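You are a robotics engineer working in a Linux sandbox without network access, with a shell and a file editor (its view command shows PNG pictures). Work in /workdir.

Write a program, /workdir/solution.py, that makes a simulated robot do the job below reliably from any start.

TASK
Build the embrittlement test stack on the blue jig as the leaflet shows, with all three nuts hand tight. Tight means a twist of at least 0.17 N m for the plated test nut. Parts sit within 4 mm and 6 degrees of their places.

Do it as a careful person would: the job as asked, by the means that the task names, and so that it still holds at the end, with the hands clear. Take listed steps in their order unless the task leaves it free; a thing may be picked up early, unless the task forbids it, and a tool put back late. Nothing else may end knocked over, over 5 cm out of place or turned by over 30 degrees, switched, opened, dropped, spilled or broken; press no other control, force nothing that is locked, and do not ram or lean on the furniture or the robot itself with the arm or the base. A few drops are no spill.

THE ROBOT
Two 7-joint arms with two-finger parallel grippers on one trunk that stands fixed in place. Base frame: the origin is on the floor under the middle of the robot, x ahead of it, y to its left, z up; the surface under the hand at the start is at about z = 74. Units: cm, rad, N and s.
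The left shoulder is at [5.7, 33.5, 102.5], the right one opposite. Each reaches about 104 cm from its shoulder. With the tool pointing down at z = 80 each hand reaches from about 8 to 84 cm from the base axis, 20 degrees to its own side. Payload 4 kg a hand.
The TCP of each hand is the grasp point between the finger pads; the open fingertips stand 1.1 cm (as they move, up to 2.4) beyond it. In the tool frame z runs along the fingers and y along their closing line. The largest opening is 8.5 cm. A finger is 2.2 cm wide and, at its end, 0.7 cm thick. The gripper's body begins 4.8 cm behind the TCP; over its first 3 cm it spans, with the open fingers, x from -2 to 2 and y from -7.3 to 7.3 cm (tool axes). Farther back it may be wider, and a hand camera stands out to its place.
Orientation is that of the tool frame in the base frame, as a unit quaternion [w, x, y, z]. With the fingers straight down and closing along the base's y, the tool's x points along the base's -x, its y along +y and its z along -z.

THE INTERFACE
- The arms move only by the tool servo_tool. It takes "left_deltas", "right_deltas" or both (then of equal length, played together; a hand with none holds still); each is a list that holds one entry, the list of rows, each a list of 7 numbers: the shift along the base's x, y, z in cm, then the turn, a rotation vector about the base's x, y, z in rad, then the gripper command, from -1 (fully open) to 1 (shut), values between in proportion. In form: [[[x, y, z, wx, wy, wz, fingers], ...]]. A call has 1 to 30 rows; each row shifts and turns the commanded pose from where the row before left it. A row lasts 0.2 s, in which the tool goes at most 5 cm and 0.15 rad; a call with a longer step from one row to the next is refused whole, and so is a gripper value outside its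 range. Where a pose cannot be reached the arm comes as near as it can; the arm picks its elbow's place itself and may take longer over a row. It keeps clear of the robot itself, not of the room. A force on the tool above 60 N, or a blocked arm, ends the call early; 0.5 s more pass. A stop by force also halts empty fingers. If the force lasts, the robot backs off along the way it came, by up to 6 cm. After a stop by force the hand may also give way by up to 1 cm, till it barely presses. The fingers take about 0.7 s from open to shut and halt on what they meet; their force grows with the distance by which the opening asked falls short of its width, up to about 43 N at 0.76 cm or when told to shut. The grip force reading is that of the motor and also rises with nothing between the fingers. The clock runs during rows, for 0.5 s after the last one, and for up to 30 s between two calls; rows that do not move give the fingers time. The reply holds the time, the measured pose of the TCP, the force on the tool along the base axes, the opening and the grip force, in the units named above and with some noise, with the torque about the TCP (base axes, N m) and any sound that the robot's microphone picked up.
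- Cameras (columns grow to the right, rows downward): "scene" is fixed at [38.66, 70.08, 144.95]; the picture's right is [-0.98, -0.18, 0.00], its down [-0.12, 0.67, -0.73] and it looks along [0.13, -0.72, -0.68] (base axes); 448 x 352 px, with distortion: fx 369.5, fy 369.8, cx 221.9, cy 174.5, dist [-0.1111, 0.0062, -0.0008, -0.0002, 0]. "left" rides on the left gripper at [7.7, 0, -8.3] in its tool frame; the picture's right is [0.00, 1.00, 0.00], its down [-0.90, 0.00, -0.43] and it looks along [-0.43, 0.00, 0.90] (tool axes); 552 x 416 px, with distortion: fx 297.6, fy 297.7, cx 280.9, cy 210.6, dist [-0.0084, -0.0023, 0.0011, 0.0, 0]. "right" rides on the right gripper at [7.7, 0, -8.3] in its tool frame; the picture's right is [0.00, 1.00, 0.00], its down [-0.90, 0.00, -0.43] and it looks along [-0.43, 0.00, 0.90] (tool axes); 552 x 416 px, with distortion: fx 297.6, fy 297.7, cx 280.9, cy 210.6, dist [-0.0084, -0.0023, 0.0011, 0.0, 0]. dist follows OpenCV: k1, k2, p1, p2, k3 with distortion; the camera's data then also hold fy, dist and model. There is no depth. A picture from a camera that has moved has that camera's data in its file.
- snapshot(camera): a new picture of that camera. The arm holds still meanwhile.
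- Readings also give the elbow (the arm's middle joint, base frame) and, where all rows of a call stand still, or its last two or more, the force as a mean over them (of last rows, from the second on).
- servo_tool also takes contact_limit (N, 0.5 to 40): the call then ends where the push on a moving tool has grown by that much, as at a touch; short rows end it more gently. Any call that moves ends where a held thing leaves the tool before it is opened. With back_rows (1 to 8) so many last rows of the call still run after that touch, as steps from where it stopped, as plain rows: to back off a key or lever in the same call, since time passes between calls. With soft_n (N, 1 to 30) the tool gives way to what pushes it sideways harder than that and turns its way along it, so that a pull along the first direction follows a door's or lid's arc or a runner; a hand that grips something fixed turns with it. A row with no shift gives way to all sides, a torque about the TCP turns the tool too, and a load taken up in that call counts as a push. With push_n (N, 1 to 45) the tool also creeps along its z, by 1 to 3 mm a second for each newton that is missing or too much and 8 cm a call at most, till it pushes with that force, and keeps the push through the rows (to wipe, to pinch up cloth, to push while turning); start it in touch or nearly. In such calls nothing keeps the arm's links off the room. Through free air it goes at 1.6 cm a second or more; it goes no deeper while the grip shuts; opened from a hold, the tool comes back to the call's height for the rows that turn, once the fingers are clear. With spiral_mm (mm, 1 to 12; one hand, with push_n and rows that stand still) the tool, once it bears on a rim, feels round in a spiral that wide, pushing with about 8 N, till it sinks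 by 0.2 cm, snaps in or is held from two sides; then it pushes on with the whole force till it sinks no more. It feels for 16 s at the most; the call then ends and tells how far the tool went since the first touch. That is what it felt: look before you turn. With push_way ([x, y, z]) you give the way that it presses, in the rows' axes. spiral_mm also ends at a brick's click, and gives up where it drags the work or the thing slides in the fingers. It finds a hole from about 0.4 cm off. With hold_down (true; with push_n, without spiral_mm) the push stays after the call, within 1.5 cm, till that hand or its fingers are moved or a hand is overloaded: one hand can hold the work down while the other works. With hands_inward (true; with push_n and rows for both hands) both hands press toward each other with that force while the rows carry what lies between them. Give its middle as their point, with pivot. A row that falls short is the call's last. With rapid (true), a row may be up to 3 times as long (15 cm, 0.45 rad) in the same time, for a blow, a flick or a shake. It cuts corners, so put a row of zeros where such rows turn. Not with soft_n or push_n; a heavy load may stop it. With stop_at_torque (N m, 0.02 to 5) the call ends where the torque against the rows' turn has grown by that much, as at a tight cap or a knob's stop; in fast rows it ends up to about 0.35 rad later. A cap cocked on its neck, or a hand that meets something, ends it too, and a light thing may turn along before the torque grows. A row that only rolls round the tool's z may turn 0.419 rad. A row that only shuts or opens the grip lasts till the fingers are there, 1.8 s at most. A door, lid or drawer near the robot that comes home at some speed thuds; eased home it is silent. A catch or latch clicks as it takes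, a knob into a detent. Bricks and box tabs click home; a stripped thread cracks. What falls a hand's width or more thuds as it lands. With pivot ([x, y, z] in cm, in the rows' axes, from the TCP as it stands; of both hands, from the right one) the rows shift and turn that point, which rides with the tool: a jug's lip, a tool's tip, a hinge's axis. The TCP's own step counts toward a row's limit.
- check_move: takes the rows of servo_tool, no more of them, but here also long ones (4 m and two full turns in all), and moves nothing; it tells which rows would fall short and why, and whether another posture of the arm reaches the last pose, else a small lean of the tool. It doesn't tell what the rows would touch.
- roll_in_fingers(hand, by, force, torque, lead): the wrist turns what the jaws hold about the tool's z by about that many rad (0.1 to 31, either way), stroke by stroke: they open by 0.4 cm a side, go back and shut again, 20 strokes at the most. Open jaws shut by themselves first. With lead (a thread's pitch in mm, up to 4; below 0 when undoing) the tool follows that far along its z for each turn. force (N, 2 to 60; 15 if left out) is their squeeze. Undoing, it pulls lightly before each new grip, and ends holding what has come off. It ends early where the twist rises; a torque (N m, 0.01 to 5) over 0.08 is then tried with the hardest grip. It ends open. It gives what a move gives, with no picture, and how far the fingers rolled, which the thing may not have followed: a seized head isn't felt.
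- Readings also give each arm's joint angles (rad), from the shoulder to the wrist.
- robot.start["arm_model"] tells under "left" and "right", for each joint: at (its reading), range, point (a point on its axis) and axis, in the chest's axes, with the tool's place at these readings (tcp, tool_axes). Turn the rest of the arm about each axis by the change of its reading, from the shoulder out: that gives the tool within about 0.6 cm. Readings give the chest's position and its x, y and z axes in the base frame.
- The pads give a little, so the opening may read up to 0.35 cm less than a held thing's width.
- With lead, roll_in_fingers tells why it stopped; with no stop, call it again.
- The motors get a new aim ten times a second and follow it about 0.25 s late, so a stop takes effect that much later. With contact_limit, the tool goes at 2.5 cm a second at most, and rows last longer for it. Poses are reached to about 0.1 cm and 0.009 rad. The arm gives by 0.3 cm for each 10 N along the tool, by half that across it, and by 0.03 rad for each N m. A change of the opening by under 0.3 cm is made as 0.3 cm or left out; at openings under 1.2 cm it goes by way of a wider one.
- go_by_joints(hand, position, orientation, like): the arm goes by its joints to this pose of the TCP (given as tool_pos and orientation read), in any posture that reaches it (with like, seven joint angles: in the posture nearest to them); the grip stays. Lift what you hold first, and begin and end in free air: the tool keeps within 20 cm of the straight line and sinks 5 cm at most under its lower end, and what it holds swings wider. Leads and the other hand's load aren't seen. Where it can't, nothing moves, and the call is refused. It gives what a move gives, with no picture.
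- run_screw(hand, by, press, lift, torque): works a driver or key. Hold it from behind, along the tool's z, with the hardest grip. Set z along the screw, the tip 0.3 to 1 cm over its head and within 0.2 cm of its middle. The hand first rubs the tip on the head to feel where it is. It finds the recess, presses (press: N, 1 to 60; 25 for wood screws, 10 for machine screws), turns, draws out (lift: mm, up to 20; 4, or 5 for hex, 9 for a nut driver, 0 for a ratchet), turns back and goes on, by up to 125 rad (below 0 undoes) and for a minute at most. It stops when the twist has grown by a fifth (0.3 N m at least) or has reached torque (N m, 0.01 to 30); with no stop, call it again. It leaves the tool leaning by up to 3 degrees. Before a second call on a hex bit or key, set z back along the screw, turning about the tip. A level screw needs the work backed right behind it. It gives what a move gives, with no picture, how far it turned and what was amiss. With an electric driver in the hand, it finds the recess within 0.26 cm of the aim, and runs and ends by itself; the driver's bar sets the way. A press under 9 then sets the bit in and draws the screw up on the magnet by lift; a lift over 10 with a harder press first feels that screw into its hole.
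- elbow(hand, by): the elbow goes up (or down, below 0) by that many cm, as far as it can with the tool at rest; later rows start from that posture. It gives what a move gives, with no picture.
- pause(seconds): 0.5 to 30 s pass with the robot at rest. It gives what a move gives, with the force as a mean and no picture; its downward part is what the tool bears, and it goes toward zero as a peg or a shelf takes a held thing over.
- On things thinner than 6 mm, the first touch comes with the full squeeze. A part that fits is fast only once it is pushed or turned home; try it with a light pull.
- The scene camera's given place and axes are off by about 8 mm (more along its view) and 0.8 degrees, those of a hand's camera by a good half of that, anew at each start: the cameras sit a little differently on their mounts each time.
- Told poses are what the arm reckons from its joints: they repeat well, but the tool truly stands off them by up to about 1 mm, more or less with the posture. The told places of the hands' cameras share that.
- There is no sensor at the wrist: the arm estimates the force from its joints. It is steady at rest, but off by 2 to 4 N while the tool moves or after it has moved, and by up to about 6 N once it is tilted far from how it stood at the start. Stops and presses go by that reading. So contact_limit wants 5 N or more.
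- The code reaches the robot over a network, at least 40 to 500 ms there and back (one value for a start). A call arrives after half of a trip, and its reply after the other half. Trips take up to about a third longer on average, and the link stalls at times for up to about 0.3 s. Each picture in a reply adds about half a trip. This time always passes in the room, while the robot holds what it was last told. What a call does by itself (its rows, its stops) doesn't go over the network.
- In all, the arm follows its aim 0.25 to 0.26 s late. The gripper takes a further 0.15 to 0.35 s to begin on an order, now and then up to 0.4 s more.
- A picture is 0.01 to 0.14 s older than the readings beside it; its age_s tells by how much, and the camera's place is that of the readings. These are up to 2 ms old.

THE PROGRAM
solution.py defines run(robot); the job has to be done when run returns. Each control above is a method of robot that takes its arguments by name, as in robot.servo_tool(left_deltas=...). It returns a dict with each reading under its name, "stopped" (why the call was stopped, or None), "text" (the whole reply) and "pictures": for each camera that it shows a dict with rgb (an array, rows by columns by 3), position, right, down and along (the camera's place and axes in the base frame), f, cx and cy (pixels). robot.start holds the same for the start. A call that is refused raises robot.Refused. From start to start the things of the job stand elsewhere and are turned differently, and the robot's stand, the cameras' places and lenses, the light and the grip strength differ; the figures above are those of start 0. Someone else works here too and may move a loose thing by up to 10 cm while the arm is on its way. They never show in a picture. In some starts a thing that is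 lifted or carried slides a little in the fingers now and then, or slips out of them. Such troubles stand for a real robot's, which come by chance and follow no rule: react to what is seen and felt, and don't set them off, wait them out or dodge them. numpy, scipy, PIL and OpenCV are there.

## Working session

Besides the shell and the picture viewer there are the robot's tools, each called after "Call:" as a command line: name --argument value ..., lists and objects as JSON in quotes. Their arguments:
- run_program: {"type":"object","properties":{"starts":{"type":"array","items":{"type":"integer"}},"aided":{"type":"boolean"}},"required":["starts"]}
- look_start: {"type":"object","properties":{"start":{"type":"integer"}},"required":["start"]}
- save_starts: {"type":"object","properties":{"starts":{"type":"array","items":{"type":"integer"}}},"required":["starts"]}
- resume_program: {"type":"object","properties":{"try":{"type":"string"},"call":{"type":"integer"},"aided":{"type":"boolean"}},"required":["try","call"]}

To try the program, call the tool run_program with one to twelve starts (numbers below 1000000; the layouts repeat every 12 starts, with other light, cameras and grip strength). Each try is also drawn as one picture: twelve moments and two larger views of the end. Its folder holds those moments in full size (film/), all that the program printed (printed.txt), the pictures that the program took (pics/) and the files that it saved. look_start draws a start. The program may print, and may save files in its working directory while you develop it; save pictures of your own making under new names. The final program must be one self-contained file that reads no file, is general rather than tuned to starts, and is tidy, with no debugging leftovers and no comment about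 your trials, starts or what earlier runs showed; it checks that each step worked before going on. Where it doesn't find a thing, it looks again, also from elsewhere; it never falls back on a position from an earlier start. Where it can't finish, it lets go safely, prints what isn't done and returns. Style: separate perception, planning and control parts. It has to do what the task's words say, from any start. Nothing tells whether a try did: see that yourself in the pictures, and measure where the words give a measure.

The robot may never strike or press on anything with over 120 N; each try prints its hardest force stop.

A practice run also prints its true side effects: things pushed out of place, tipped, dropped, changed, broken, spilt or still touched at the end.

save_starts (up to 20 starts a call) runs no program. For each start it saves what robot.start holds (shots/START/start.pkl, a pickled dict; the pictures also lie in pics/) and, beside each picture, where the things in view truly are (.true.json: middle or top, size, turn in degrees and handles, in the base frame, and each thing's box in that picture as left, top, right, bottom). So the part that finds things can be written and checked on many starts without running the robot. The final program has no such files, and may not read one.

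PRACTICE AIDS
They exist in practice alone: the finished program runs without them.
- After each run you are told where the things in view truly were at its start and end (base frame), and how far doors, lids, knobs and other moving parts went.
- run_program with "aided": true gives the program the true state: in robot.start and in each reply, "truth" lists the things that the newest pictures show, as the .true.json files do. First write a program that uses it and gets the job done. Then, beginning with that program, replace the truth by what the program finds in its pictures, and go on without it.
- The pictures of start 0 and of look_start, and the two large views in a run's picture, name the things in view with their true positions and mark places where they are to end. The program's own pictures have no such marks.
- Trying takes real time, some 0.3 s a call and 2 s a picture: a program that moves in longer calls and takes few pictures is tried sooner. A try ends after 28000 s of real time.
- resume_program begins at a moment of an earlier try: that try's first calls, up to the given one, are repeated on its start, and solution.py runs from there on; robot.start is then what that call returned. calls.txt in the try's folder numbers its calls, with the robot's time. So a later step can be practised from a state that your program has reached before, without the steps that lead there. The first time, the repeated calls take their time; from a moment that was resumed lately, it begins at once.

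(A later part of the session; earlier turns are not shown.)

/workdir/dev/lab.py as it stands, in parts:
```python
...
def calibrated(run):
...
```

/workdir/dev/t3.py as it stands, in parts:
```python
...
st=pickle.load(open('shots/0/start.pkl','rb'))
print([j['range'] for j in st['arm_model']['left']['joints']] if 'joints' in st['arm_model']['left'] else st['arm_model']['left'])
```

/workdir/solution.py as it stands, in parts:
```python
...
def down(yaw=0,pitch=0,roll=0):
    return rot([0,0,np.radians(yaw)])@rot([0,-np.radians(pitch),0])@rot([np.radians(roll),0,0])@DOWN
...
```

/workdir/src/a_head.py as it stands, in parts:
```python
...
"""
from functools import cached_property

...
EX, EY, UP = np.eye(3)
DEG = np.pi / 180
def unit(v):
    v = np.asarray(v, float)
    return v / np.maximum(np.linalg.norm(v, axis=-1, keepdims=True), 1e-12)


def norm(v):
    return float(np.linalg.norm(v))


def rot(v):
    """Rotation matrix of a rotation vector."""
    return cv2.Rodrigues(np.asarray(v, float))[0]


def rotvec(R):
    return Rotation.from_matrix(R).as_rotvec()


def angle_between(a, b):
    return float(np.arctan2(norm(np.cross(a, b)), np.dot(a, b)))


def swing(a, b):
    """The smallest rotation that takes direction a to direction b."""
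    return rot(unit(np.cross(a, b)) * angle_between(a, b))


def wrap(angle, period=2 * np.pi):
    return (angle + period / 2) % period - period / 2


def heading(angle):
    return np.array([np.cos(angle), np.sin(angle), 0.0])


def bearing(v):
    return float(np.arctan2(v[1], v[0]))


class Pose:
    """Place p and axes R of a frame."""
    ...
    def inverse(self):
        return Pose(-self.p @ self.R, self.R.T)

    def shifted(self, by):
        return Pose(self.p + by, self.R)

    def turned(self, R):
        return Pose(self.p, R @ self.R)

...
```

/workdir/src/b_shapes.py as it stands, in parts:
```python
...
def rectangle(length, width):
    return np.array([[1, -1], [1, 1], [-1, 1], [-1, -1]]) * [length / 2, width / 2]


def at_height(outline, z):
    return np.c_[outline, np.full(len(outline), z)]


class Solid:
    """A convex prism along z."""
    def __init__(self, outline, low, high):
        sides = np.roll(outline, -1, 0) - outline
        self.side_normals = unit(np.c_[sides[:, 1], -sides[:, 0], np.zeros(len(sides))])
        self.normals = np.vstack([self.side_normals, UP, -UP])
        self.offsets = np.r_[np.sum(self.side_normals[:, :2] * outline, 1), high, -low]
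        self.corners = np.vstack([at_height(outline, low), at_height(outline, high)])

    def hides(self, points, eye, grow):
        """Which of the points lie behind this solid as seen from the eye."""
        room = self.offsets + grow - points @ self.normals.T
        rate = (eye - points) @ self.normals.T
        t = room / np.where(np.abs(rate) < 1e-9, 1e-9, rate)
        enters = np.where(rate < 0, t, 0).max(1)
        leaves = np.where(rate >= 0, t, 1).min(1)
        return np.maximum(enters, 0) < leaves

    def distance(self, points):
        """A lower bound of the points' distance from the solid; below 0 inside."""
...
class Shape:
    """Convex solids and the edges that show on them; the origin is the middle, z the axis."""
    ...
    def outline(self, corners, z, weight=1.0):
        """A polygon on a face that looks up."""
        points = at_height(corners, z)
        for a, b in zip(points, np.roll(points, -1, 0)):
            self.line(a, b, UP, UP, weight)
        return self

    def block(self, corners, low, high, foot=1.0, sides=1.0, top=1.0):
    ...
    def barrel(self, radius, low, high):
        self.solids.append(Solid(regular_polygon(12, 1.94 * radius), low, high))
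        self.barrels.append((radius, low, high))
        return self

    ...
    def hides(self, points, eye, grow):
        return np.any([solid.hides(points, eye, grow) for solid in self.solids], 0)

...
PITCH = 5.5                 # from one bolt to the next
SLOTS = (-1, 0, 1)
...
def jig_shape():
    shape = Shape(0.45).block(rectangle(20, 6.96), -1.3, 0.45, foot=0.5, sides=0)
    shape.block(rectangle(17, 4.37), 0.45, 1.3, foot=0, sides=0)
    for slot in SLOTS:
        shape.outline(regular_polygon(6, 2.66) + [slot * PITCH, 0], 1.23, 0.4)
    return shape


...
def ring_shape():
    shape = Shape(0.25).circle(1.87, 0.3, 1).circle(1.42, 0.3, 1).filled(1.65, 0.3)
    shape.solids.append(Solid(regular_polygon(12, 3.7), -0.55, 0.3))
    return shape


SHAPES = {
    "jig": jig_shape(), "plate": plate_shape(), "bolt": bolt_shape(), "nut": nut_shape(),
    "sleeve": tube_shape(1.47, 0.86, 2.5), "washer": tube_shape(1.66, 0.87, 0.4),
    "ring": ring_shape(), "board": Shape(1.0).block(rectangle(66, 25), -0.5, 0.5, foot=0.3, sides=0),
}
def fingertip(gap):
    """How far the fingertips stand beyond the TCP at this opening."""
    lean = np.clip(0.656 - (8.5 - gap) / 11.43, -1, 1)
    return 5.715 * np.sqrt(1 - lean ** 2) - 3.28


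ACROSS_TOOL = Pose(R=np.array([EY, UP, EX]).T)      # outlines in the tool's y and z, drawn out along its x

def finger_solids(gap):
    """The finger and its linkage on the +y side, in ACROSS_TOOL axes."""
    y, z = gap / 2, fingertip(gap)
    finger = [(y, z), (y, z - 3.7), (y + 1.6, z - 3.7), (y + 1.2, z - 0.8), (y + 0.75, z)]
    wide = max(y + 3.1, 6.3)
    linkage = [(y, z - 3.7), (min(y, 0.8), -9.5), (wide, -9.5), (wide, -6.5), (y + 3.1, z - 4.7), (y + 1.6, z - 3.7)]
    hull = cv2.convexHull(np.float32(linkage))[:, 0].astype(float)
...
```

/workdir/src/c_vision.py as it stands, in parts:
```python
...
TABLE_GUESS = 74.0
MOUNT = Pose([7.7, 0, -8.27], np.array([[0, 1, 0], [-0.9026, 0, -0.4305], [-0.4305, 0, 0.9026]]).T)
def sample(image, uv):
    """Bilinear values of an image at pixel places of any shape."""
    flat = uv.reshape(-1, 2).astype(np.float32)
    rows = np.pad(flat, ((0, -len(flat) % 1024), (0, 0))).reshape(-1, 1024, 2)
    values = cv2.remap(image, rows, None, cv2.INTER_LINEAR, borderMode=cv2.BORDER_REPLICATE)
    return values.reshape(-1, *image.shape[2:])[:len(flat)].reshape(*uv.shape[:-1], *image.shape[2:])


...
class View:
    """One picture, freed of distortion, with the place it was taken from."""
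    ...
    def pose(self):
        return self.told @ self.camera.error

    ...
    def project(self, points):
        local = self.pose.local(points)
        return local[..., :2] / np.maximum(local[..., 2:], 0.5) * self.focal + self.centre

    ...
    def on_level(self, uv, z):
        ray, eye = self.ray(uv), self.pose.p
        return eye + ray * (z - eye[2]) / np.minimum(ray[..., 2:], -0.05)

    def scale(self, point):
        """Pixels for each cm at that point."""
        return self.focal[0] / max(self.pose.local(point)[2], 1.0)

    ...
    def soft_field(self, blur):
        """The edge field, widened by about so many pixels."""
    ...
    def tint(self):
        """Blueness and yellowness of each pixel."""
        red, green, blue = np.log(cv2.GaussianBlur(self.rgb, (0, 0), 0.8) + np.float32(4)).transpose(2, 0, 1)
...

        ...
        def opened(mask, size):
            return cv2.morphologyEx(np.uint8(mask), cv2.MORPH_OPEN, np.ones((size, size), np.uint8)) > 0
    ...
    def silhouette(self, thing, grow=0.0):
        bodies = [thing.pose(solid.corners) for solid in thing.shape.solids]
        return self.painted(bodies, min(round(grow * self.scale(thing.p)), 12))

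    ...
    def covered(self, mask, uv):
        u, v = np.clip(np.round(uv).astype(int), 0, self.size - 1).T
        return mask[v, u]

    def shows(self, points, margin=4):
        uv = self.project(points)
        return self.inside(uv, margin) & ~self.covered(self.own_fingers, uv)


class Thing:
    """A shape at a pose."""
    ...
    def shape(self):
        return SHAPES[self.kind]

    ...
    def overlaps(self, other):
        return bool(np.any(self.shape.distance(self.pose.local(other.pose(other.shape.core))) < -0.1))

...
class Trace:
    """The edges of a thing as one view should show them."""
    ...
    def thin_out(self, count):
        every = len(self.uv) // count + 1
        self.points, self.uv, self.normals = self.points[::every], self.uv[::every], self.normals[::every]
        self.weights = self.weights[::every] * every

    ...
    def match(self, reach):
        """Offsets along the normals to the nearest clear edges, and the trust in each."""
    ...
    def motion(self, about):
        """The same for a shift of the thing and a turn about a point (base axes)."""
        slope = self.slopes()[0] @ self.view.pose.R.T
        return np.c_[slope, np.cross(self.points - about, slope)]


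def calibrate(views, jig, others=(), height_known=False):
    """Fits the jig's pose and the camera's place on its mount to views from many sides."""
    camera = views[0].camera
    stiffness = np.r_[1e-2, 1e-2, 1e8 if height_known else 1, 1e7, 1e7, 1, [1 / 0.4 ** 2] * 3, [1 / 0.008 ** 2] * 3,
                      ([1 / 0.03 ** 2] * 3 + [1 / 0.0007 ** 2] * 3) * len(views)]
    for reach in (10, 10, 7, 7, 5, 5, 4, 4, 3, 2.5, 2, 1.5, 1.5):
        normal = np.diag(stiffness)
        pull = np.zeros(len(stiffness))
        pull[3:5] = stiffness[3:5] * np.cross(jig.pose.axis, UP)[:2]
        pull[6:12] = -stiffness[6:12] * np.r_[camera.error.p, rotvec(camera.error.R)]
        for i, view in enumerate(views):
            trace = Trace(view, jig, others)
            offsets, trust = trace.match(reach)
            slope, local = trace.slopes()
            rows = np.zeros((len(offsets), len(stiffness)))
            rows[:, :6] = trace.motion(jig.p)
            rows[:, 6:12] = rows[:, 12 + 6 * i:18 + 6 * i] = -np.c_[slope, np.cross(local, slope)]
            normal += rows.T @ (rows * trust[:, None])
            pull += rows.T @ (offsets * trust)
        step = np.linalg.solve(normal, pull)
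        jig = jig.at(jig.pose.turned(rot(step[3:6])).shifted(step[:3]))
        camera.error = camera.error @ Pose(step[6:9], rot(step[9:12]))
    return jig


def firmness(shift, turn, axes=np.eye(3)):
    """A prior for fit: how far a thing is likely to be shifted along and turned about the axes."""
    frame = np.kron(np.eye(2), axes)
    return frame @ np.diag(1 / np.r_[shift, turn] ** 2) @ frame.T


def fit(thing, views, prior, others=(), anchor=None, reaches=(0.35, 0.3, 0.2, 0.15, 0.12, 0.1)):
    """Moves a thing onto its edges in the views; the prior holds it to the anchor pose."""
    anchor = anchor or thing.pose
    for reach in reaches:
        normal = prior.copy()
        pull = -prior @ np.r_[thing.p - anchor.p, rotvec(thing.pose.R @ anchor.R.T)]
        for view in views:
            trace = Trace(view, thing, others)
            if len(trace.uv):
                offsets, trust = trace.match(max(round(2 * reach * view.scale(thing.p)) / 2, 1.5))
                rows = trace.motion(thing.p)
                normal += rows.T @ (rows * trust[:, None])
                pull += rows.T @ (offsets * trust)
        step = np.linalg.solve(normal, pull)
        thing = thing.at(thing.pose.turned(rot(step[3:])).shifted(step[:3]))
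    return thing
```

```bash
cd /workdir && cat src/c_vision.py | sed -n 1,215p
```

```text
# ======================================================================================
# Perception: cameras and edge fitting
# ======================================================================================

TABLE_GUESS = 74.0
MOUNT = Pose([7.7, 0, -8.27], np.array([[0, 1, 0], [-0.9026, 0, -0.4305], [-0.4305, 0, 0.9026]]).T)


def sample(image, uv):
    """Bilinear values of an image at pixel places of any shape."""
    flat = uv.reshape(-1, 2).astype(np.float32)
    rows = np.pad(flat, ((0, -len(flat) % 1024), (0, 0))).reshape(-1, 1024, 2)
    values = cv2.remap(image, rows, None, cv2.INTER_LINEAR, borderMode=cv2.BORDER_REPLICATE)
    return values.reshape(-1, *image.shape[2:])[:len(flat)].reshape(*uv.shape[:-1], *image.shape[2:])


class Camera:
    """How a camera truly sits, relative to its told place, and how it renders colours."""

    def __init__(self):
        self.error = Pose()
        self.cast = 0.0         # how much bluer than usual its pictures are
        self.jig = None         # the jig as this camera has measured it


class View:
    """One picture, freed of distortion, with the place it was taken from."""

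    def __init__(self, picture, camera, tcp=None, gap=None):
        self.camera, self.gap = camera, gap
        u, _, vt = np.linalg.svd(np.array([picture[k] for k in ("right", "down", "along")]).T)
        self.told = Pose(picture["position"], u @ vt)
        if tcp is not None:
            self.told = Pose(tcp, self.tool.R) @ MOUNT
        self.focal = np.array([picture["f"], picture.get("fy", picture["f"])])
        self.centre = np.array([picture["cx"], picture["cy"]])
        lens = np.array([[self.focal[0], 0, self.centre[0]], [0, self.focal[1], self.centre[1]], [0, 0, 1]])
        self.rgb = cv2.undistort(np.ascontiguousarray(picture["rgb"], np.uint8), lens,
                                 np.array(picture.get("dist", np.zeros(5)), float))
        self.size = np.array(self.rgb.shape[1::-1])
        self.fields = {}

    @property
    def pose(self):
        return self.told @ self.camera.error

    @property
    def tool(self):
        return self.told @ MOUNT.inverse()

    def project(self, points):
        local = self.pose.local(points)
        return local[..., :2] / np.maximum(local[..., 2:], 0.5) * self.focal + self.centre

    def ray(self, uv):
        xy = (np.asarray(uv, float) - self.centre) / self.focal
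        return unit(np.concatenate([xy, np.ones_like(xy[..., :1])], -1) @ self.pose.R.T)

    def on_level(self, uv, z):
        ray, eye = self.ray(uv), self.pose.p
        return eye + ray * (z - eye[2]) / np.minimum(ray[..., 2:], -0.05)

    def scale(self, point):
        """Pixels for each cm at that point."""
        return self.focal[0] / max(self.pose.local(point)[2], 1.0)

    def inside(self, uv, margin=4):
        return np.all((uv > margin) & (uv < self.size - 1 - margin), -1)

    @cached_property
    def gradient(self):
        """Change of the three colours along the columns and along the rows."""
        image = self.rgb.astype(np.float32) / max(float(np.median(self.rgb)), 40.0)
        grey = image.mean(2, keepdims=True)
        image = cv2.GaussianBlur(grey + 2 * (image - grey), (0, 0), 0.7)
        return cv2.Scharr(image, -1, 1, 0) / 32, cv2.Scharr(image, -1, 0, 1) / 32

    @cached_property
    def grain(self):
        """The gradient that plain surfaces have."""
        gx, gy = self.gradient
        return max(float(np.sqrt(np.percentile((gx ** 2 + gy ** 2).sum(2), 40))), 0.008)

    @cached_property
    def edge_field(self):
        """Direction of the edges as a doubled angle; its length nears 1 on clear edges."""
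        gx, gy = self.gradient
        xx, yy, xy = (gx * gx).sum(2), (gy * gy).sum(2), (gx * gy).sum(2)
        strength = xx + yy
        floor = (2.5 * self.grain) ** 2 + 0.3 * cv2.dilate(strength, np.ones((5, 5), np.uint8))
        return np.dstack([xx - yy, 2 * xy]) * (1.3 / (strength + floor))[..., None]

    def soft_field(self, blur):
        """The edge field, widened by about so many pixels."""
        blur = round(max(blur, 0.5) * 2) / 2
        if blur not in self.fields:
            field = self.edge_field * ~(self.own_fingers | self.under_cloth)[..., None]
            field[[0, -1]] = field[:, [0, -1]] = 0
            self.fields[blur] = cv2.GaussianBlur(field, (0, 0), blur) * float(np.hypot(1, blur / 1.4))
        return self.fields[blur]

    @cached_property
    def tint(self):
        """Blueness and yellowness of each pixel."""
        red, green, blue = np.log(cv2.GaussianBlur(self.rgb, (0, 0), 0.8) + np.float32(4)).transpose(2, 0, 1)
        return np.dstack([blue - red - self.camera.cast, 2 * green - red - blue])

    @cached_property
    def cloth(self):
        """Wide patches of strong blue or yellow."""
        def opened(mask, size):
            return cv2.morphologyEx(np.uint8(mask), cv2.MORPH_OPEN, np.ones((size, size), np.uint8)) > 0
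        wide = int(3.6 * self.focal[0] / max(self.pose.p[2] - TABLE_GUESS, 15))
        patches = np.zeros(self.rgb.shape[:2], bool)
        for mask in (self.tint[..., 0] > 0.3, self.tint[..., 1] > 0.28):
            mask = opened(cv2.morphologyEx(np.uint8(mask), cv2.MORPH_CLOSE, np.ones((3, 3), np.uint8)), 3)
            patches |= ndimage.binary_dilation(opened(mask, wide), iterations=2 * wide, mask=mask)
        if self.camera.jig is not None:
            patches &= ~self.silhouette(self.camera.jig, 0.4)
        return patches

    @cached_property
    def under_cloth(self):
        return ndimage.binary_erosion(self.cloth, iterations=2, border_value=1)

    def painted(self, corner_sets, grow):
        """A mask of the convex bodies with these corners, grown by so many pixels."""
        mask = np.zeros(self.rgb.shape[:2], np.uint8)
        for corners in corner_sets:
            if self.pose.local(corners)[:, 2].max() > 1:
                cv2.fillConvexPoly(mask, cv2.convexHull(np.int32(np.round(self.project(corners)))), 1)
        return cv2.dilate(mask, np.ones((2 * grow + 1,) * 2, np.uint8)) > 0

    def silhouette(self, thing, grow=0.0):
        bodies = [thing.pose(solid.corners) for solid in thing.shape.solids]
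        return self.painted(bodies, min(round(grow * self.scale(thing.p)), 12))

    @cached_property
    def own_fingers(self):
        """The pixels that the hand's own fingers cover."""
        frame = self.tool @ ACROSS_TOOL
        return self.painted([frame(solid.corners * [side, 1, 1])
                             for solid in finger_solids(self.gap) for side in (-1, 1)], 4)

    def covered(self, mask, uv):
        u, v = np.clip(np.round(uv).astype(int), 0, self.size - 1).T
        return mask[v, u]

    def shows(self, points, margin=4):
        uv = self.project(points)
        return self.inside(uv, margin) & ~self.covered(self.own_fingers, uv)


class Thing:
    """A shape at a pose."""

    def __init__(self, kind, pose, score=0.0):
        self.kind, self.pose, self.score, self.evidence = kind, pose, score, 0.0

    @property
    def shape(self):
        return SHAPES[self.kind]

    @property
    def p(self):
        return self.pose.p

    def at(self, pose):
        return Thing(self.kind, pose, self.score)

    def overlaps(self, other):
        return bool(np.any(self.shape.distance(self.pose.local(other.pose(other.shape.core))) < -0.1))

    def hides(self, points, eye, grow=0.0):
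        middle = points.mean(0)
        spread = np.linalg.norm(points - middle, axis=1).max()
        if norm(np.cross(self.p - eye, unit(middle - eye))) > self.shape.radius + spread + 0.5:
            return np.zeros(len(points), bool)
        return self.shape.hides(self.pose.local(points), self.pose.local(eye), grow)


class Trace:
    """The edges of a thing as one view should show them."""

    def __init__(self, view, thing, others=(), hidden_too=False):
        eye = view.pose.p
        points, tangents, weights = thing.shape.seen_from(thing.pose.local(eye))
        points, tangents = thing.pose(points), tangents @ thing.pose.R.T
        uv = view.project(points)
        step = view.project(points + 0.01 * tangents) - uv
        length = np.linalg.norm(step, axis=1) / (0.01 * view.scale(thing.p))
        keep = length > 0.2
        if not hidden_too:
            keep &= view.shows(points)
            if thing.kind != "jig":
                keep &= ~view.covered(view.under_cloth, uv)
        for other in others:
            keep &= ~other.hides(points, eye, -0.03)
        self.view, self.points, self.uv = view, points[keep], uv[keep]
        self.weights = (weights * np.minimum(length, 1))[keep]
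        self.normals = unit(step[keep])[:, ::-1] * [-1, 1]
        self.share = self.weights.sum() / max(np.sum(weights * np.minimum(length, 1)), 1e-9)

    def thin_out(self, count):
        every = len(self.uv) // count + 1
        self.points, self.uv, self.normals = self.points[::every], self.uv[::every], self.normals[::every]
        self.weights = self.weights[::every] * every

    def agreement(self, field, uv):
        """How well the edge field runs along each edge point, put at these pixels."""
        nx, ny = self.normals.T
        values = sample(field, uv)
        return values[..., 0] * (nx * nx - ny * ny) + values[..., 1] * 2 * nx * ny

    def match(self, reach):
```

```bash
cd /workdir && python3 - <<'E'
s=open('src/c_vision.py').read()
s=s.replace('''        self.jig = None         # the jig as this camera has measured it
''','')
a=s.index('    """One picture, freed'); b=s.index('        self.focal = np.array')
s=s[:a]+'''    """One picture of a hand's camera, freed of distortion, with the place it was taken from.

    known lists the coloured things that are no cloth; without it, cloth is not looked for.
    """

    def __init__(self, picture, camera, tcp, gap, known=None):
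        self.picture, self.camera, self.gap, self.known = picture, camera, gap, known
        u, _, vt = np.linalg.svd(np.array([picture[k] for k in ("right", "down", "along")]).T)
        self.tool = Pose(tcp, u @ vt @ MOUNT.R.T)
        self.told = self.tool @ MOUNT
'''+s[b:]
s=s.replace('''    @property
    def tool(self):
        return self.told @ MOUNT.inverse()
''','''    def afresh(self, known):
        """The same view, to be read anew after its camera was calibrated."""
        return View(self.picture, self.camera, self.tool.p, self.gap, known)
''')
a=s.index('        def opened(mask, size)'); b=s.index('    @cached_property\n    def under_cloth')
s=s[:a]+'''        patches = np.zeros(self.rgb.shape[:2], bool)
        if self.known is None:
            return patches
        wide = int(3.8 * self.focal[0] / max(self.pose.p[2] - TABLE_GUESS, 15))
        taken = np.any([patches] + [self.silhouette(thing, 0.4) for thing in self.known], 0)
        for mask in (self.tint[..., 0] > 0.3, self.tint[..., 1] > 0.28):
            mask = opened(~opened(~mask | taken, 3), 3)
            patches |= ndimage.binary_dilation(opened(mask, wide), iterations=2 * wide, mask=mask)
        return patches

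'''+s[b:]
s=s.replace('''class Camera:''','''def opened(mask, size):
    """The parts of a mask in which a square of that size fits."""
    return cv2.morphologyEx(np.uint8(mask), cv2.MORPH_OPEN, np.ones((size, size), np.uint8)) > 0


class Camera:''')
s=s.replace('''            keep &= view.shows(points)
            if thing.kind != "jig":
                keep &= ~view.covered(view.under_cloth, uv)''','''            keep &= view.shows(points) & ~view.covered(view.under_cloth, uv)''')
s=s.replace('''    def at(self, pose):
        return Thing(self.kind, pose, self.score)
''','''    @property
    def skin(self):
        return self.pose(self.shape.skin)

    def at(self, pose):
        return Thing(self.kind, pose, self.score)
''')
s=s.replace('''    def hides(self, points, eye, grow=0.0):
        middle = points.mean(0)''','''    def hides(self, points, eye, grow=0.0):
        middle = points.mean(0)''')
s=s.replace('''        jig = jig.at(jig.pose.turned(rot(step[3:6])).shifted(step[:3]))
        camera.error = camera.error @ Pose(step[6:9], rot(step[9:12]))
    return jig
''','''        jig = jig.at(jig.pose.turned(rot(step[3:6])).shifted(step[:3]))
        camera.error = camera.error @ Pose(step[6:9], rot(step[9:12]))
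    blue = np.median([sample(view.tint, view.project(jig.pose(jig.shape.core)))[:, 0] for view in views])
    camera.cast = float(blue) - JIG_BLUE
    return jig
''').replace("TABLE_GUESS = 74.0\n","TABLE_GUESS = 74.0\nJIG_BLUE = 0.6\n").replace("def calibrate(views, jig, others=(), height_known=False):","def calibrate(views, jig, height_known=False):").replace("trace = Trace(view, jig, others)","trace = Trace(view, jig)")
s+='''def common_shift(things, view, hiding):
    """How far to the side the view shows a group of things from where they were believed to be."""
    shift, prior = np.zeros(3), np.diag([25.0, 25.0, 1e7])
    for reach in (0.35, 0.25, 0.15, 0.1):
        group = [thing.at(thing.pose.shifted(shift)) for thing in things]
        normal, pull = prior.copy(), -prior @ shift
        for thing in group:
            trace = Trace(view, thing, [t for t in group if t is not thing] + hiding)
            if len(trace.uv):
                offsets, trust = trace.match(view.pixels(reach, thing.p))
                rows = trace.motion(thing.p)[:, :3]
                normal += rows.T @ (rows * trust[:, None])
                pull += rows.T @ (offsets * trust)
        shift = shift + np.linalg.solve(normal, pull)
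    return shift


'''
s=s.replace("trace.match(max(round(2 * reach * view.scale(thing.p)) / 2, 1.5))","trace.match(view.pixels(reach, thing.p))")
s=s.replace('''    def inside(self, uv, margin=4):''','''    def pixels(self, length, point):
        """A search range at that point, in steps of half a pixel."""
        return max(round(2 * length * self.scale(point)) / 2, 1.5)

    def inside(self, uv, margin=4):''')
open('src/c_vision.py','w').write(s)

s=open('src/b_shapes.py').read()
s=s.replace('''        self.corners = np.vstack([at_height(outline, low), at_height(outline, high)])
''','''        self.corners = np.vstack([at_height(outline, low), at_height(outline, high)])
        self.outline, self.low, self.high = outline, low, high

    def skin(self, spacing):
        """Points all over its sides and ends."""
        def steps(a, b, **how):
            return np.linspace(a, b, int(norm(b - a) / spacing) + 2, **how)
        rim = np.vstack([steps(a, b)[:-1] for a, b in zip(self.outline, np.roll(self.outline, -1, 0))])
        middle = self.outline.mean(0)
        ends = [at_height(middle + share * (rim[::2] - middle), z) for share in (0.2, 0.6) for z in (self.low, self.high)]
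        return np.vstack([at_height(rim, z) for z in steps(self.low, self.high)] + ends)
''').replace('''def steps(a, b, **how):
            return np.linspace(a, b, int(norm(b - a) / spacing) + 2, **how)''','''def steps(a, b):
            return np.linspace(a, b, int(norm(b - a) / spacing) + 2)''')
s=s.replace('''    @cached_property
    def radius(self):''','''    @cached_property
    def skin(self):
        return np.vstack([solid.skin(0.7) for solid in self.solids])

    @cached_property
    def radius(self):''')
s=s.replace('''[slot * PITCH, 0], 1.23, 0.4)
    return shape''','''[slot * PITCH, 0], 1.23, 0.4)
    shape.core = np.array([[x, y, 1.2] for x in (-8, -2.75, 2.75, 8) for y in (-1.6, 0, 1.6)])
    return shape''')
s=s.replace('''SHAPES = {''','''def rails_shape():
    rail = rectangle(0.9, 5.2)
    return Shape(0.4).block(rail + [PITCH / 2, 0], -1.3, -0.5).block(rail - [PITCH / 2, 0], -1.3, -0.5)


SHAPES = {''').replace('''"ring": ring_shape(), "board"''','''"ring": ring_shape(), "rails": rails_shape(), "peg": Shape(0.4).barrel(0.9, -1.0, 0.2),
    "board"''')
a=s.index('def finger_solids')
s=s[:a]+'''@lru_cache(maxsize=200)
def finger_solids(gap):
    """The finger and its linkage on the +y side, in ACROSS_TOOL axes."""
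    y, z = gap / 2, fingertip(gap)
    finger = [(y, z), (y, z - 3.7), (y + 1.6, z - 3.7), (y + 1.2, z - 0.8), (y + 0.75, z)]
    wide = max(y + 3.1, 6.3)
    linkage = [(y, z - 3.7), (min(y, 0.8), -9.5), (wide, -9.5), (wide, -6.5), (y + 3.1, z - 4.7), (y + 1.6, z - 3.7)]
    hull = cv2.convexHull(np.float32(linkage))[:, 0].astype(float)
    return [Solid(np.array(finger), -1.1, 1.1), Solid(hull, -1.9, 1.9)]


BODY_SOLIDS = [     # palm, wrist and camera, in ACROSS_TOOL axes
    Solid(rectangle(8.0, 4.0) + [0, -6.8], -2.0, 2.0),
    Solid(rectangle(9.0, 26.0) + [0, -20.8], -4.4, 4.4),
    Solid(rectangle(7.0, 5.5) + [0, -10.25], 2.0, 9.5),
]


def hand_corners(gap):
    """The corners of the hand at this opening, in the tool frame."""
    corners = ACROSS_TOOL(np.vstack([solid.corners for solid in finger_solids(gap) + BODY_SOLIDS]))
    return np.vstack([corners, corners * [1, -1, 1]])


def hand_distance(points, gap):
    """How far each point (tool frame) is from the hand at least; below 0 inside."""
    across = np.c_[np.abs(points[:, 1]), points[:, 2], points[:, 0]]
    return np.min([solid.distance(across) for solid in finger_solids(gap) + BODY_SOLIDS], 0)


'''
open('src/b_shapes.py','w').write(s)
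s=open('src/a_head.py').read()
s=s.replace("from functools import cached_property","import heapq\nimport itertools\nfrom collections import namedtuple\nfrom functools import cached_property, lru_cache")
s=s.replace('''def angle_between(a, b):
    return float(np.arctan2(norm(np.cross(a, b)), np.dot(a, b)))
''','''def cross(a, b):
    return np.array([a[1] * b[2] - a[2] * b[1], a[2] * b[0] - a[0] * b[2], a[0] * b[1] - a[1] * b[0]])


def angle_between(a, b):
    return float(np.arctan2(norm(cross(a, b)), np.dot(a, b)))
''').replace("rot(unit(np.cross(a, b)) * angle_between(a, b))","rot(unit(cross(a, b)) * angle_between(a, b))")
s=s.replace('''    @property
    def axis(self):''','''    def raised(self, by):
        return self.shifted(UP * by)

    def angle_to(self, other):
        return norm(rotvec(other.R @ self.R.T))

    @property
    def axis(self):''')
open('src/a_head.py','w').write(s)
E
cat > src/d_find.py <<'E'
# ======================================================================================
# Perception: finding things
# ======================================================================================

RESTS = {   # ways to lie: tilt of the axis, range of headings that differ, how many are tried (degrees)
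    "bolt": [(0, 60, 4), (94, 360, 30)],
    "nut": [(0, 60, 4), (90, 180, 9), (33, 360, 10)],
    "sleeve": [(0, 360, 1), (90, 180, 9), (27, 360, 8)],
    "washer": [(0, 360, 1), (20, 360, 6)],
    "plate": [(0, 180, 36)],
    "ring": [(0, 360, 1)],
}
CLARITY = {     # share of a thing's edges that a picture usually shows; polished steel hides many
    "jig": 0.65, "plate": 0.68, "bolt": 0.55, "nut": 0.64, "sleeve": 0.8, "washer": 0.8, "ring": 0.75,
}
LEVEL = firmness([1, 1, 0.015], [1e-4, 1e-4, 0.3])
ANY_TILT = firmness([1, 1, 0.12], [0.15, 0.15, 0.3])


def likeness(view, thing):
    """How well the colours inside a thing suit its material, from 0 to 1."""
    core = thing.pose(thing.shape.core)
    uv = view.project(core)
    uv = uv[view.shows(core) & ~view.covered(view.under_cloth, uv)]
    if not len(uv):
        return 0.0
    blue, yellow = sample(view.tint, uv).T
    if thing.kind == "sleeve":
        inside = yellow - 0.28
    elif thing.kind == "jig":
        inside = blue - 0.15
    elif thing.kind == "ring":
        inside = np.minimum(blue + 0.3, 0.02 - blue)
    else:
        inside = np.minimum(blue + 0.13, 0.32 - blue)
    return float(np.mean(0.5 + 0.5 * np.tanh(inside / 0.08)))


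def judge(thing, views, others=()):
    """Sets a thing's score (near 1 where edges and colours match) and its evidence (how much matches)."""
    traces = [t for t in (Trace(view, thing, others) for view in views) if t.share > 0.15]
    thing.score = thing.evidence = 0.0
    if traces:
        length = sum(t.weights.sum() for t in traces)
        matched = sum(t.weights @ t.agreement(t.view.edge_field, t.uv) for t in traces)
        colour = np.mean([likeness(t.view, thing) for t in traces])
        thing.score = matched / length / CLARITY[thing.kind] * min(1.0, 0.3 + colour)
        thing.evidence = (thing.score - 0.45) * length * thing.shape.spacing / len(traces)
    return thing


def best_shift(thing, views, shifts, step, others=()):
    """The thing, moved by that one of the shifts which lays most of its edges on edges in the views."""
    merit = np.zeros(len(shifts))
    for view in views:
        trace = Trace(view, thing, others, hidden_too=True)
        trace.thin_out(45)
        if len(trace.uv):
            uv = view.project(trace.points + shifts[:, None])
            agreement = trace.agreement(view.soft_field(0.4 * step * view.scale(thing.p)), uv)
            merit += (agreement - 0.2) @ trace.weights
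    best = int(merit.argmax())
    return Thing(thing.kind, thing.pose.shifted(shifts[best]), merit[best])


def grid(step, *halves):
    axes = [np.arange(-int(half / step), int(half / step) + 1) * step for half in halves]
    return np.stack(np.meshgrid(*axes, indexing="ij"), -1).reshape(-1, len(halves))


def best_of(things, count):
    return sorted(things, key=lambda thing: -thing.score)[:count]


def resting_guesses(kind, rest, foothold, views, step=0.3):
    """For each heading, the best place at which a thing that lies so covers the foothold."""
    tilt, span, count = rest
    tilted = rot(EY * tilt * DEG)
    corners = SHAPES[kind].corners @ tilted.T
    shifts = at_height(grid(step, *(np.abs(corners[:, :2]).max(0) + 0.5)), 0)
    middle = foothold - UP * corners[:, 2].min()
    turns = [rot(UP * span * DEG * i / count) for i in range(count)]
    return [best_shift(Thing(kind, Pose(middle, turn @ tilted)), views, shifts @ turn.T, step) for turn in turns]


def settle(guess, views, others=()):
    """Fits a resting thing; one that stands level is left so unless a tilt suits it clearly better."""
    priors = [ANY_TILT] if guess.pose.axis[2] < 0.9999 else [LEVEL, ANY_TILT]
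    fits = [judge(fit(guess, views, prior, others), views, others) for prior in priors]
    return fits[-1] if fits[-1].score > fits[0].score + 0.12 else fits[0]


def identify(kind, footholds, views, others=()):
    """The thing of this kind that best explains what the views show at one of the footholds."""
    level, tilted = [], []
    for foothold in footholds:
        level += best_of(resting_guesses(kind, RESTS[kind][0], foothold, views), 1)
        for rest in RESTS[kind][1:]:
            tilted += resting_guesses(kind, rest, foothold, views)
    fits = [settle(guess, views, others) for guess in best_of(level, 2) + best_of(tilted, 3) if guess.score > 0]
    return max(fits, key=lambda t: t.evidence + 0.7 * (t.pose.axis[2] > 0.9999), default=Thing(kind, Pose()))


def blobs(view, level):
    """Pixels and strengths of the small patches that have crisp edges running in several directions."""
    blur = 0.75 * view.focal[0] / max(view.pose.p[2] - level, 15)
    gx, gy = view.gradient
    strength = (gx * gx + gy * gy).sum(2)
    crisp = strength / (strength + (2.5 * view.grain) ** 2 + 0.035 ** 2)
    crisp[view.own_fingers | ndimage.binary_dilation(view.cloth, iterations=3)] = 0
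    field = view.edge_field * crisp[..., None]
    mixed = cv2.GaussianBlur(np.linalg.norm(field, axis=2), (0, 0), blur)
    mixed -= np.linalg.norm(cv2.GaussianBlur(field, (0, 0), blur), axis=2)
    peaks = (mixed == ndimage.maximum_filter(mixed, int(2.5 * blur))) & (mixed > 0.17)
    return zip(np.argwhere(peaks)[:, ::-1].astype(float), mixed[peaks])


def find_jig(view):
    """The blue jig, with its y axis pointing away from the robot; None if the view doesn't show it whole."""
    found = []
    for least in (0.15, 0.35):
        labels, count = ndimage.label(opened(view.tint[..., 0] > least, 7) & ~view.own_fingers)
        for label in range(1, count + 1):
            points = view.on_level(np.argwhere(labels == label)[::5, ::-1], TABLE_GUESS + 3)
            if len(points) > 100 and 3 < norm(points.std(0)) < 9:
                foothold = points.mean(0) - 2 * UP
                for guess in best_of(resting_guesses("jig", (0, 180, 45), foothold, [view], 0.5), 2):
                    prior = firmness([2, 2, 0.5], [1e-3, 1e-3, 0.3])
                    found.append(judge(fit(guess, [view], prior, reaches=(0.8, 0.6, 0.4, 0.3, 0.2, 0.2)), [view]))
    for jig in best_of(found, 1):
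        if jig.score > 0.65 and Trace(view, jig).share > 0.75:
            return jig.at(Pose(jig.p, rot(UP * (wrap(jig.pose.yaw + np.pi / 2, np.pi) - np.pi / 2))))
    return None


def in_hand(view, load):
    """The held thing as the view shows it, in the tool frame: it may have slid between the fingers."""
    tool = view.tool
    expected = load.at(tool @ load.pose)
    spin = 0.1 if load.kind == "bolt" else 0.01
    pitch = 0.02 if load.kind in ("bolt", "plate") else 0.003
    kept = judge(fit(expected, [view], firmness([0.15, 0.06, 0.015], [0.003, pitch, spin], tool.R)), [view])
    shifts = grid(0.15, 1.5, 0, 1.5) @ tool.R.T
    pivot = Pose(tool([0, 0, 1.5]))
    guesses = [best_shift(expected.at(pivot.turned(rot(tool.R[:, 1] * angle * DEG)) @ pivot.inverse() @ expected.pose),
                          [view], shifts, 0.15) for angle in range(-42, 43, 6)]
    loose = firmness([0.4, 0.06, 0.4], [0.005, 0.15, spin], tool.R)
    slid, = best_of([judge(fit(guess, [view], loose), [view]) for guess in [expected] + best_of(guesses, 3)], 1)
    best = slid if slid.score > kept.score + 0.1 else kept
    return best.at(tool.inverse() @ best.pose)


E
cat > src/e_world.py <<'E'
class ClothHull:
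    """The room that cloth may take up: the cells that look like cloth from every side."""

    def __init__(self, board):
        self.cells = board.pose(grid(0.8, 60, 31, 7.3) + [0, -7, 7.1])
        self.sightings = np.zeros(len(self.cells), int)
        self.points = np.zeros((0, 3))

    def carve(self, views):
        for view in views:
            seen = view.shows(self.cells)
            keep = ~seen | view.covered(~opened(~view.cloth, 7), view.project(self.cells))
            self.cells, self.sightings = self.cells[keep], (self.sightings + seen)[keep]
        cells = self.cells[self.sightings > 0]
        foot = self.cells[(self.sightings > 1) & (self.cells[:, 2] < self.cells[:, 2].min() + 1)]
        self.points = cells[cKDTree(foot[:, :2]).query(cells[:, :2])[0] < 1.7] if len(foot) else foot


class World:
    """What is known of the table top."""

    STAND = 0.8         # height of the rails and pegs on which plates and washers are kept
    STANDS = {"plate": "rails", "washer": "peg"}

    def __init__(self, jig):
        self.jig, self.stack, self.things, self.stands = jig, [], [], []
        self.board = Thing("board", jig.pose @ Pose([0, 7, -1.8]))
        self.table = self.board.p[2] - 0.5
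        self.hull = ClothHull(self.board)
        along, height = (grid(1.0, 22, 12) + [0, 12]).T
        self.leaflet = self.board.pose(np.c_[along, 13.9 + 0.6 * height, height - 0.5])

    def loose(self, kind):
        return best_of([t for t in self.things if t.kind == kind], None)

    def around(self, point, reach, but=None):
        return [t for t in [self.jig, *self.stack, *self.things]
                if t is not but and norm((t.p - point)[:2]) < reach + t.shape.radius]

    def coloured(self):
        return [t for t in [self.jig, *self.stack, *self.things] if t.kind in ("jig", "sleeve")]

    def ground(self, points, margin=0.0):
        """Height of the table or the board under the points."""
        local = np.abs(self.board.pose.local(points))
        return self.table + 1.0 * np.all(local[..., :2] < [33 + margin, 12.5 + margin], -1)

    def in_work_area(self, point):
        along, back, _ = self.board.pose.local(point)
        return abs(along) < 58 and -38 < back < (14.2 if abs(along) < 20 else 24)

    def footholds(self, kind, eye, point):
        """Places near a line of sight on which a thing could rest."""
        def at(level):
            return eye + (point - eye) * (level + 0.9 - eye[2]) / (point[2] - eye[2]) - 0.9 * UP

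        places = [at(self.table)] if self.ground(point, -2.5) == self.table else []
        for carrier in [self.board] + self.around(point, 6):
            if carrier.kind in ("board", "jig", "plate") and carrier.pose.axis[2] > 0.99:
                for solid in carrier.shape.solids:
                    place = at(carrier.p[2] + solid.high)
                    if solid.distance(carrier.pose.local(place[None]))[0] < (2 if carrier is self.board else 0.5):
                        places.append(place)
        if kind in self.STANDS and self.ground(point) > self.table:
            places.append(at(self.table + 1 + self.STAND))
        return places

    def discover(self, views, centre=None, reach=np.inf, hints=(), wanted=None):
        """Identifies every patch in the views that no known thing explains.

        A wanted kind is also looked for on top of the jig and the plates.
        """
        seeds = [(1.0, view, hint) for hint in hints for view in views[:1]]
        seeds += [(strength, view, view.on_level(uv, self.table + 1.7))
                  for view in views for uv, strength in blobs(view, self.table)]
        tried = []
        for _, view, seed in sorted(seeds, key=lambda s: -s[0]):
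            if (not self.in_work_area(seed) or any(norm(seed - old) < 1.0 for old in tried)
                    or centre is not None and norm((seed - centre)[:2]) > reach):
                continue
            eye, others = view.pose.p, self.around(seed, 12)
            covering = {t.kind for t in others if t.hides((seed + (seed - eye) * 0.1)[None], eye, 0.45)[0]}
            if covering - {"jig", "plate"} or covering and not wanted:
                continue
            tried.append(seed)
            showing = [v for v in views if v is not view and v.shows(seed[None], 12)[0]]
            showing = [view] + sorted(showing, key=lambda v: norm(v.pose.p - seed))[:2]
            found = [identify(kind, self.footholds(kind, eye, seed), showing, others)
                     for kind in ([wanted] if covering else RESTS)]
            self.admit(max(found, key=lambda t: t.evidence))

    def admit(self, thing):
        """Adds a well supported thing, unless a better supported one is in its place."""
        if thing.score < 0.6 or thing.evidence < 1.5 or not self.in_work_area(thing.p):
            return
        rivals = [t for t in self.around(thing.p, thing.shape.radius) if t.overlaps(thing) or thing.overlaps(t)]
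        if all(t in self.things and thing.evidence > t.evidence for t in rivals):
            self.things = [t for t in self.things if t not in rivals] + [thing]

    def review(self, views, centre, reach, wanted=None):
        """Brings what is known around a place up to date: things may have been moved, or been mistaken."""
        self.hull.carve(views)
        hints = []
        for thing in [t for t in self.things if norm((t.p - centre)[:2]) < reach]:
            others, central = self.around(thing.p, 10, thing), norm(thing.p - centre) < 1
            if central or all(Trace(view, thing, others).share > 0.5 for view in views):
                self.things.remove(thing)
                refitted = thing if central else settle(thing, views, others)
                if central or refitted.score < 0.8:
                    hints.append(thing.p)
                else:
                    self.things.append(refitted)
        self.discover(views, centre, reach, hints, wanted)

    def take(self, thing):
        """Notes that a thing is in the hand; the rails or the peg that bore it stay behind."""
        self.things.remove(thing)
        if thing.kind in self.STANDS and abs(thing.skin[:, 2].min() - self.table - 1 - self.STAND) < 0.25:
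            self.stands.append(Thing(self.STANDS[thing.kind], thing.pose))


E
cat > src/f_plan.py <<'E'
# ======================================================================================
# Planning
# ======================================================================================

SIDES = {"left": 1, "right": -1}
DOWN = np.diag([-1.0, 1.0, -1.0])       # fingers down, closing along y
FLIP = Pose(R=np.diag([1.0, -1.0, -1.0]))
OPEN = 8.5
BOLT_TOP = 7.95                         # above the middle of the jig


def attitude(yaw, lean):
    """Tool axes from the turn about the vertical and the rotation that then leans the tool."""
    return rot(lean) @ rot(UP * yaw) @ DOWN


class Reach:
    """Where one arm can put its tool, and how it gets there without winding up its wrist."""

    def __init__(self, start, side):
        model = start["arm_model"][side]
        shoulder, elbow, wrist = np.array(model["point"])[1::2]
        self.side, self.sign = side, SIDES[side]
        self.shoulder = start["chest position"] + shoulder @ np.array(start["chest axes"])
        self.upper, self.fore, self.hand = norm(elbow - shoulder), norm(wrist - elbow), norm(model["tcp"] - wrist)

    def span(self, tool):
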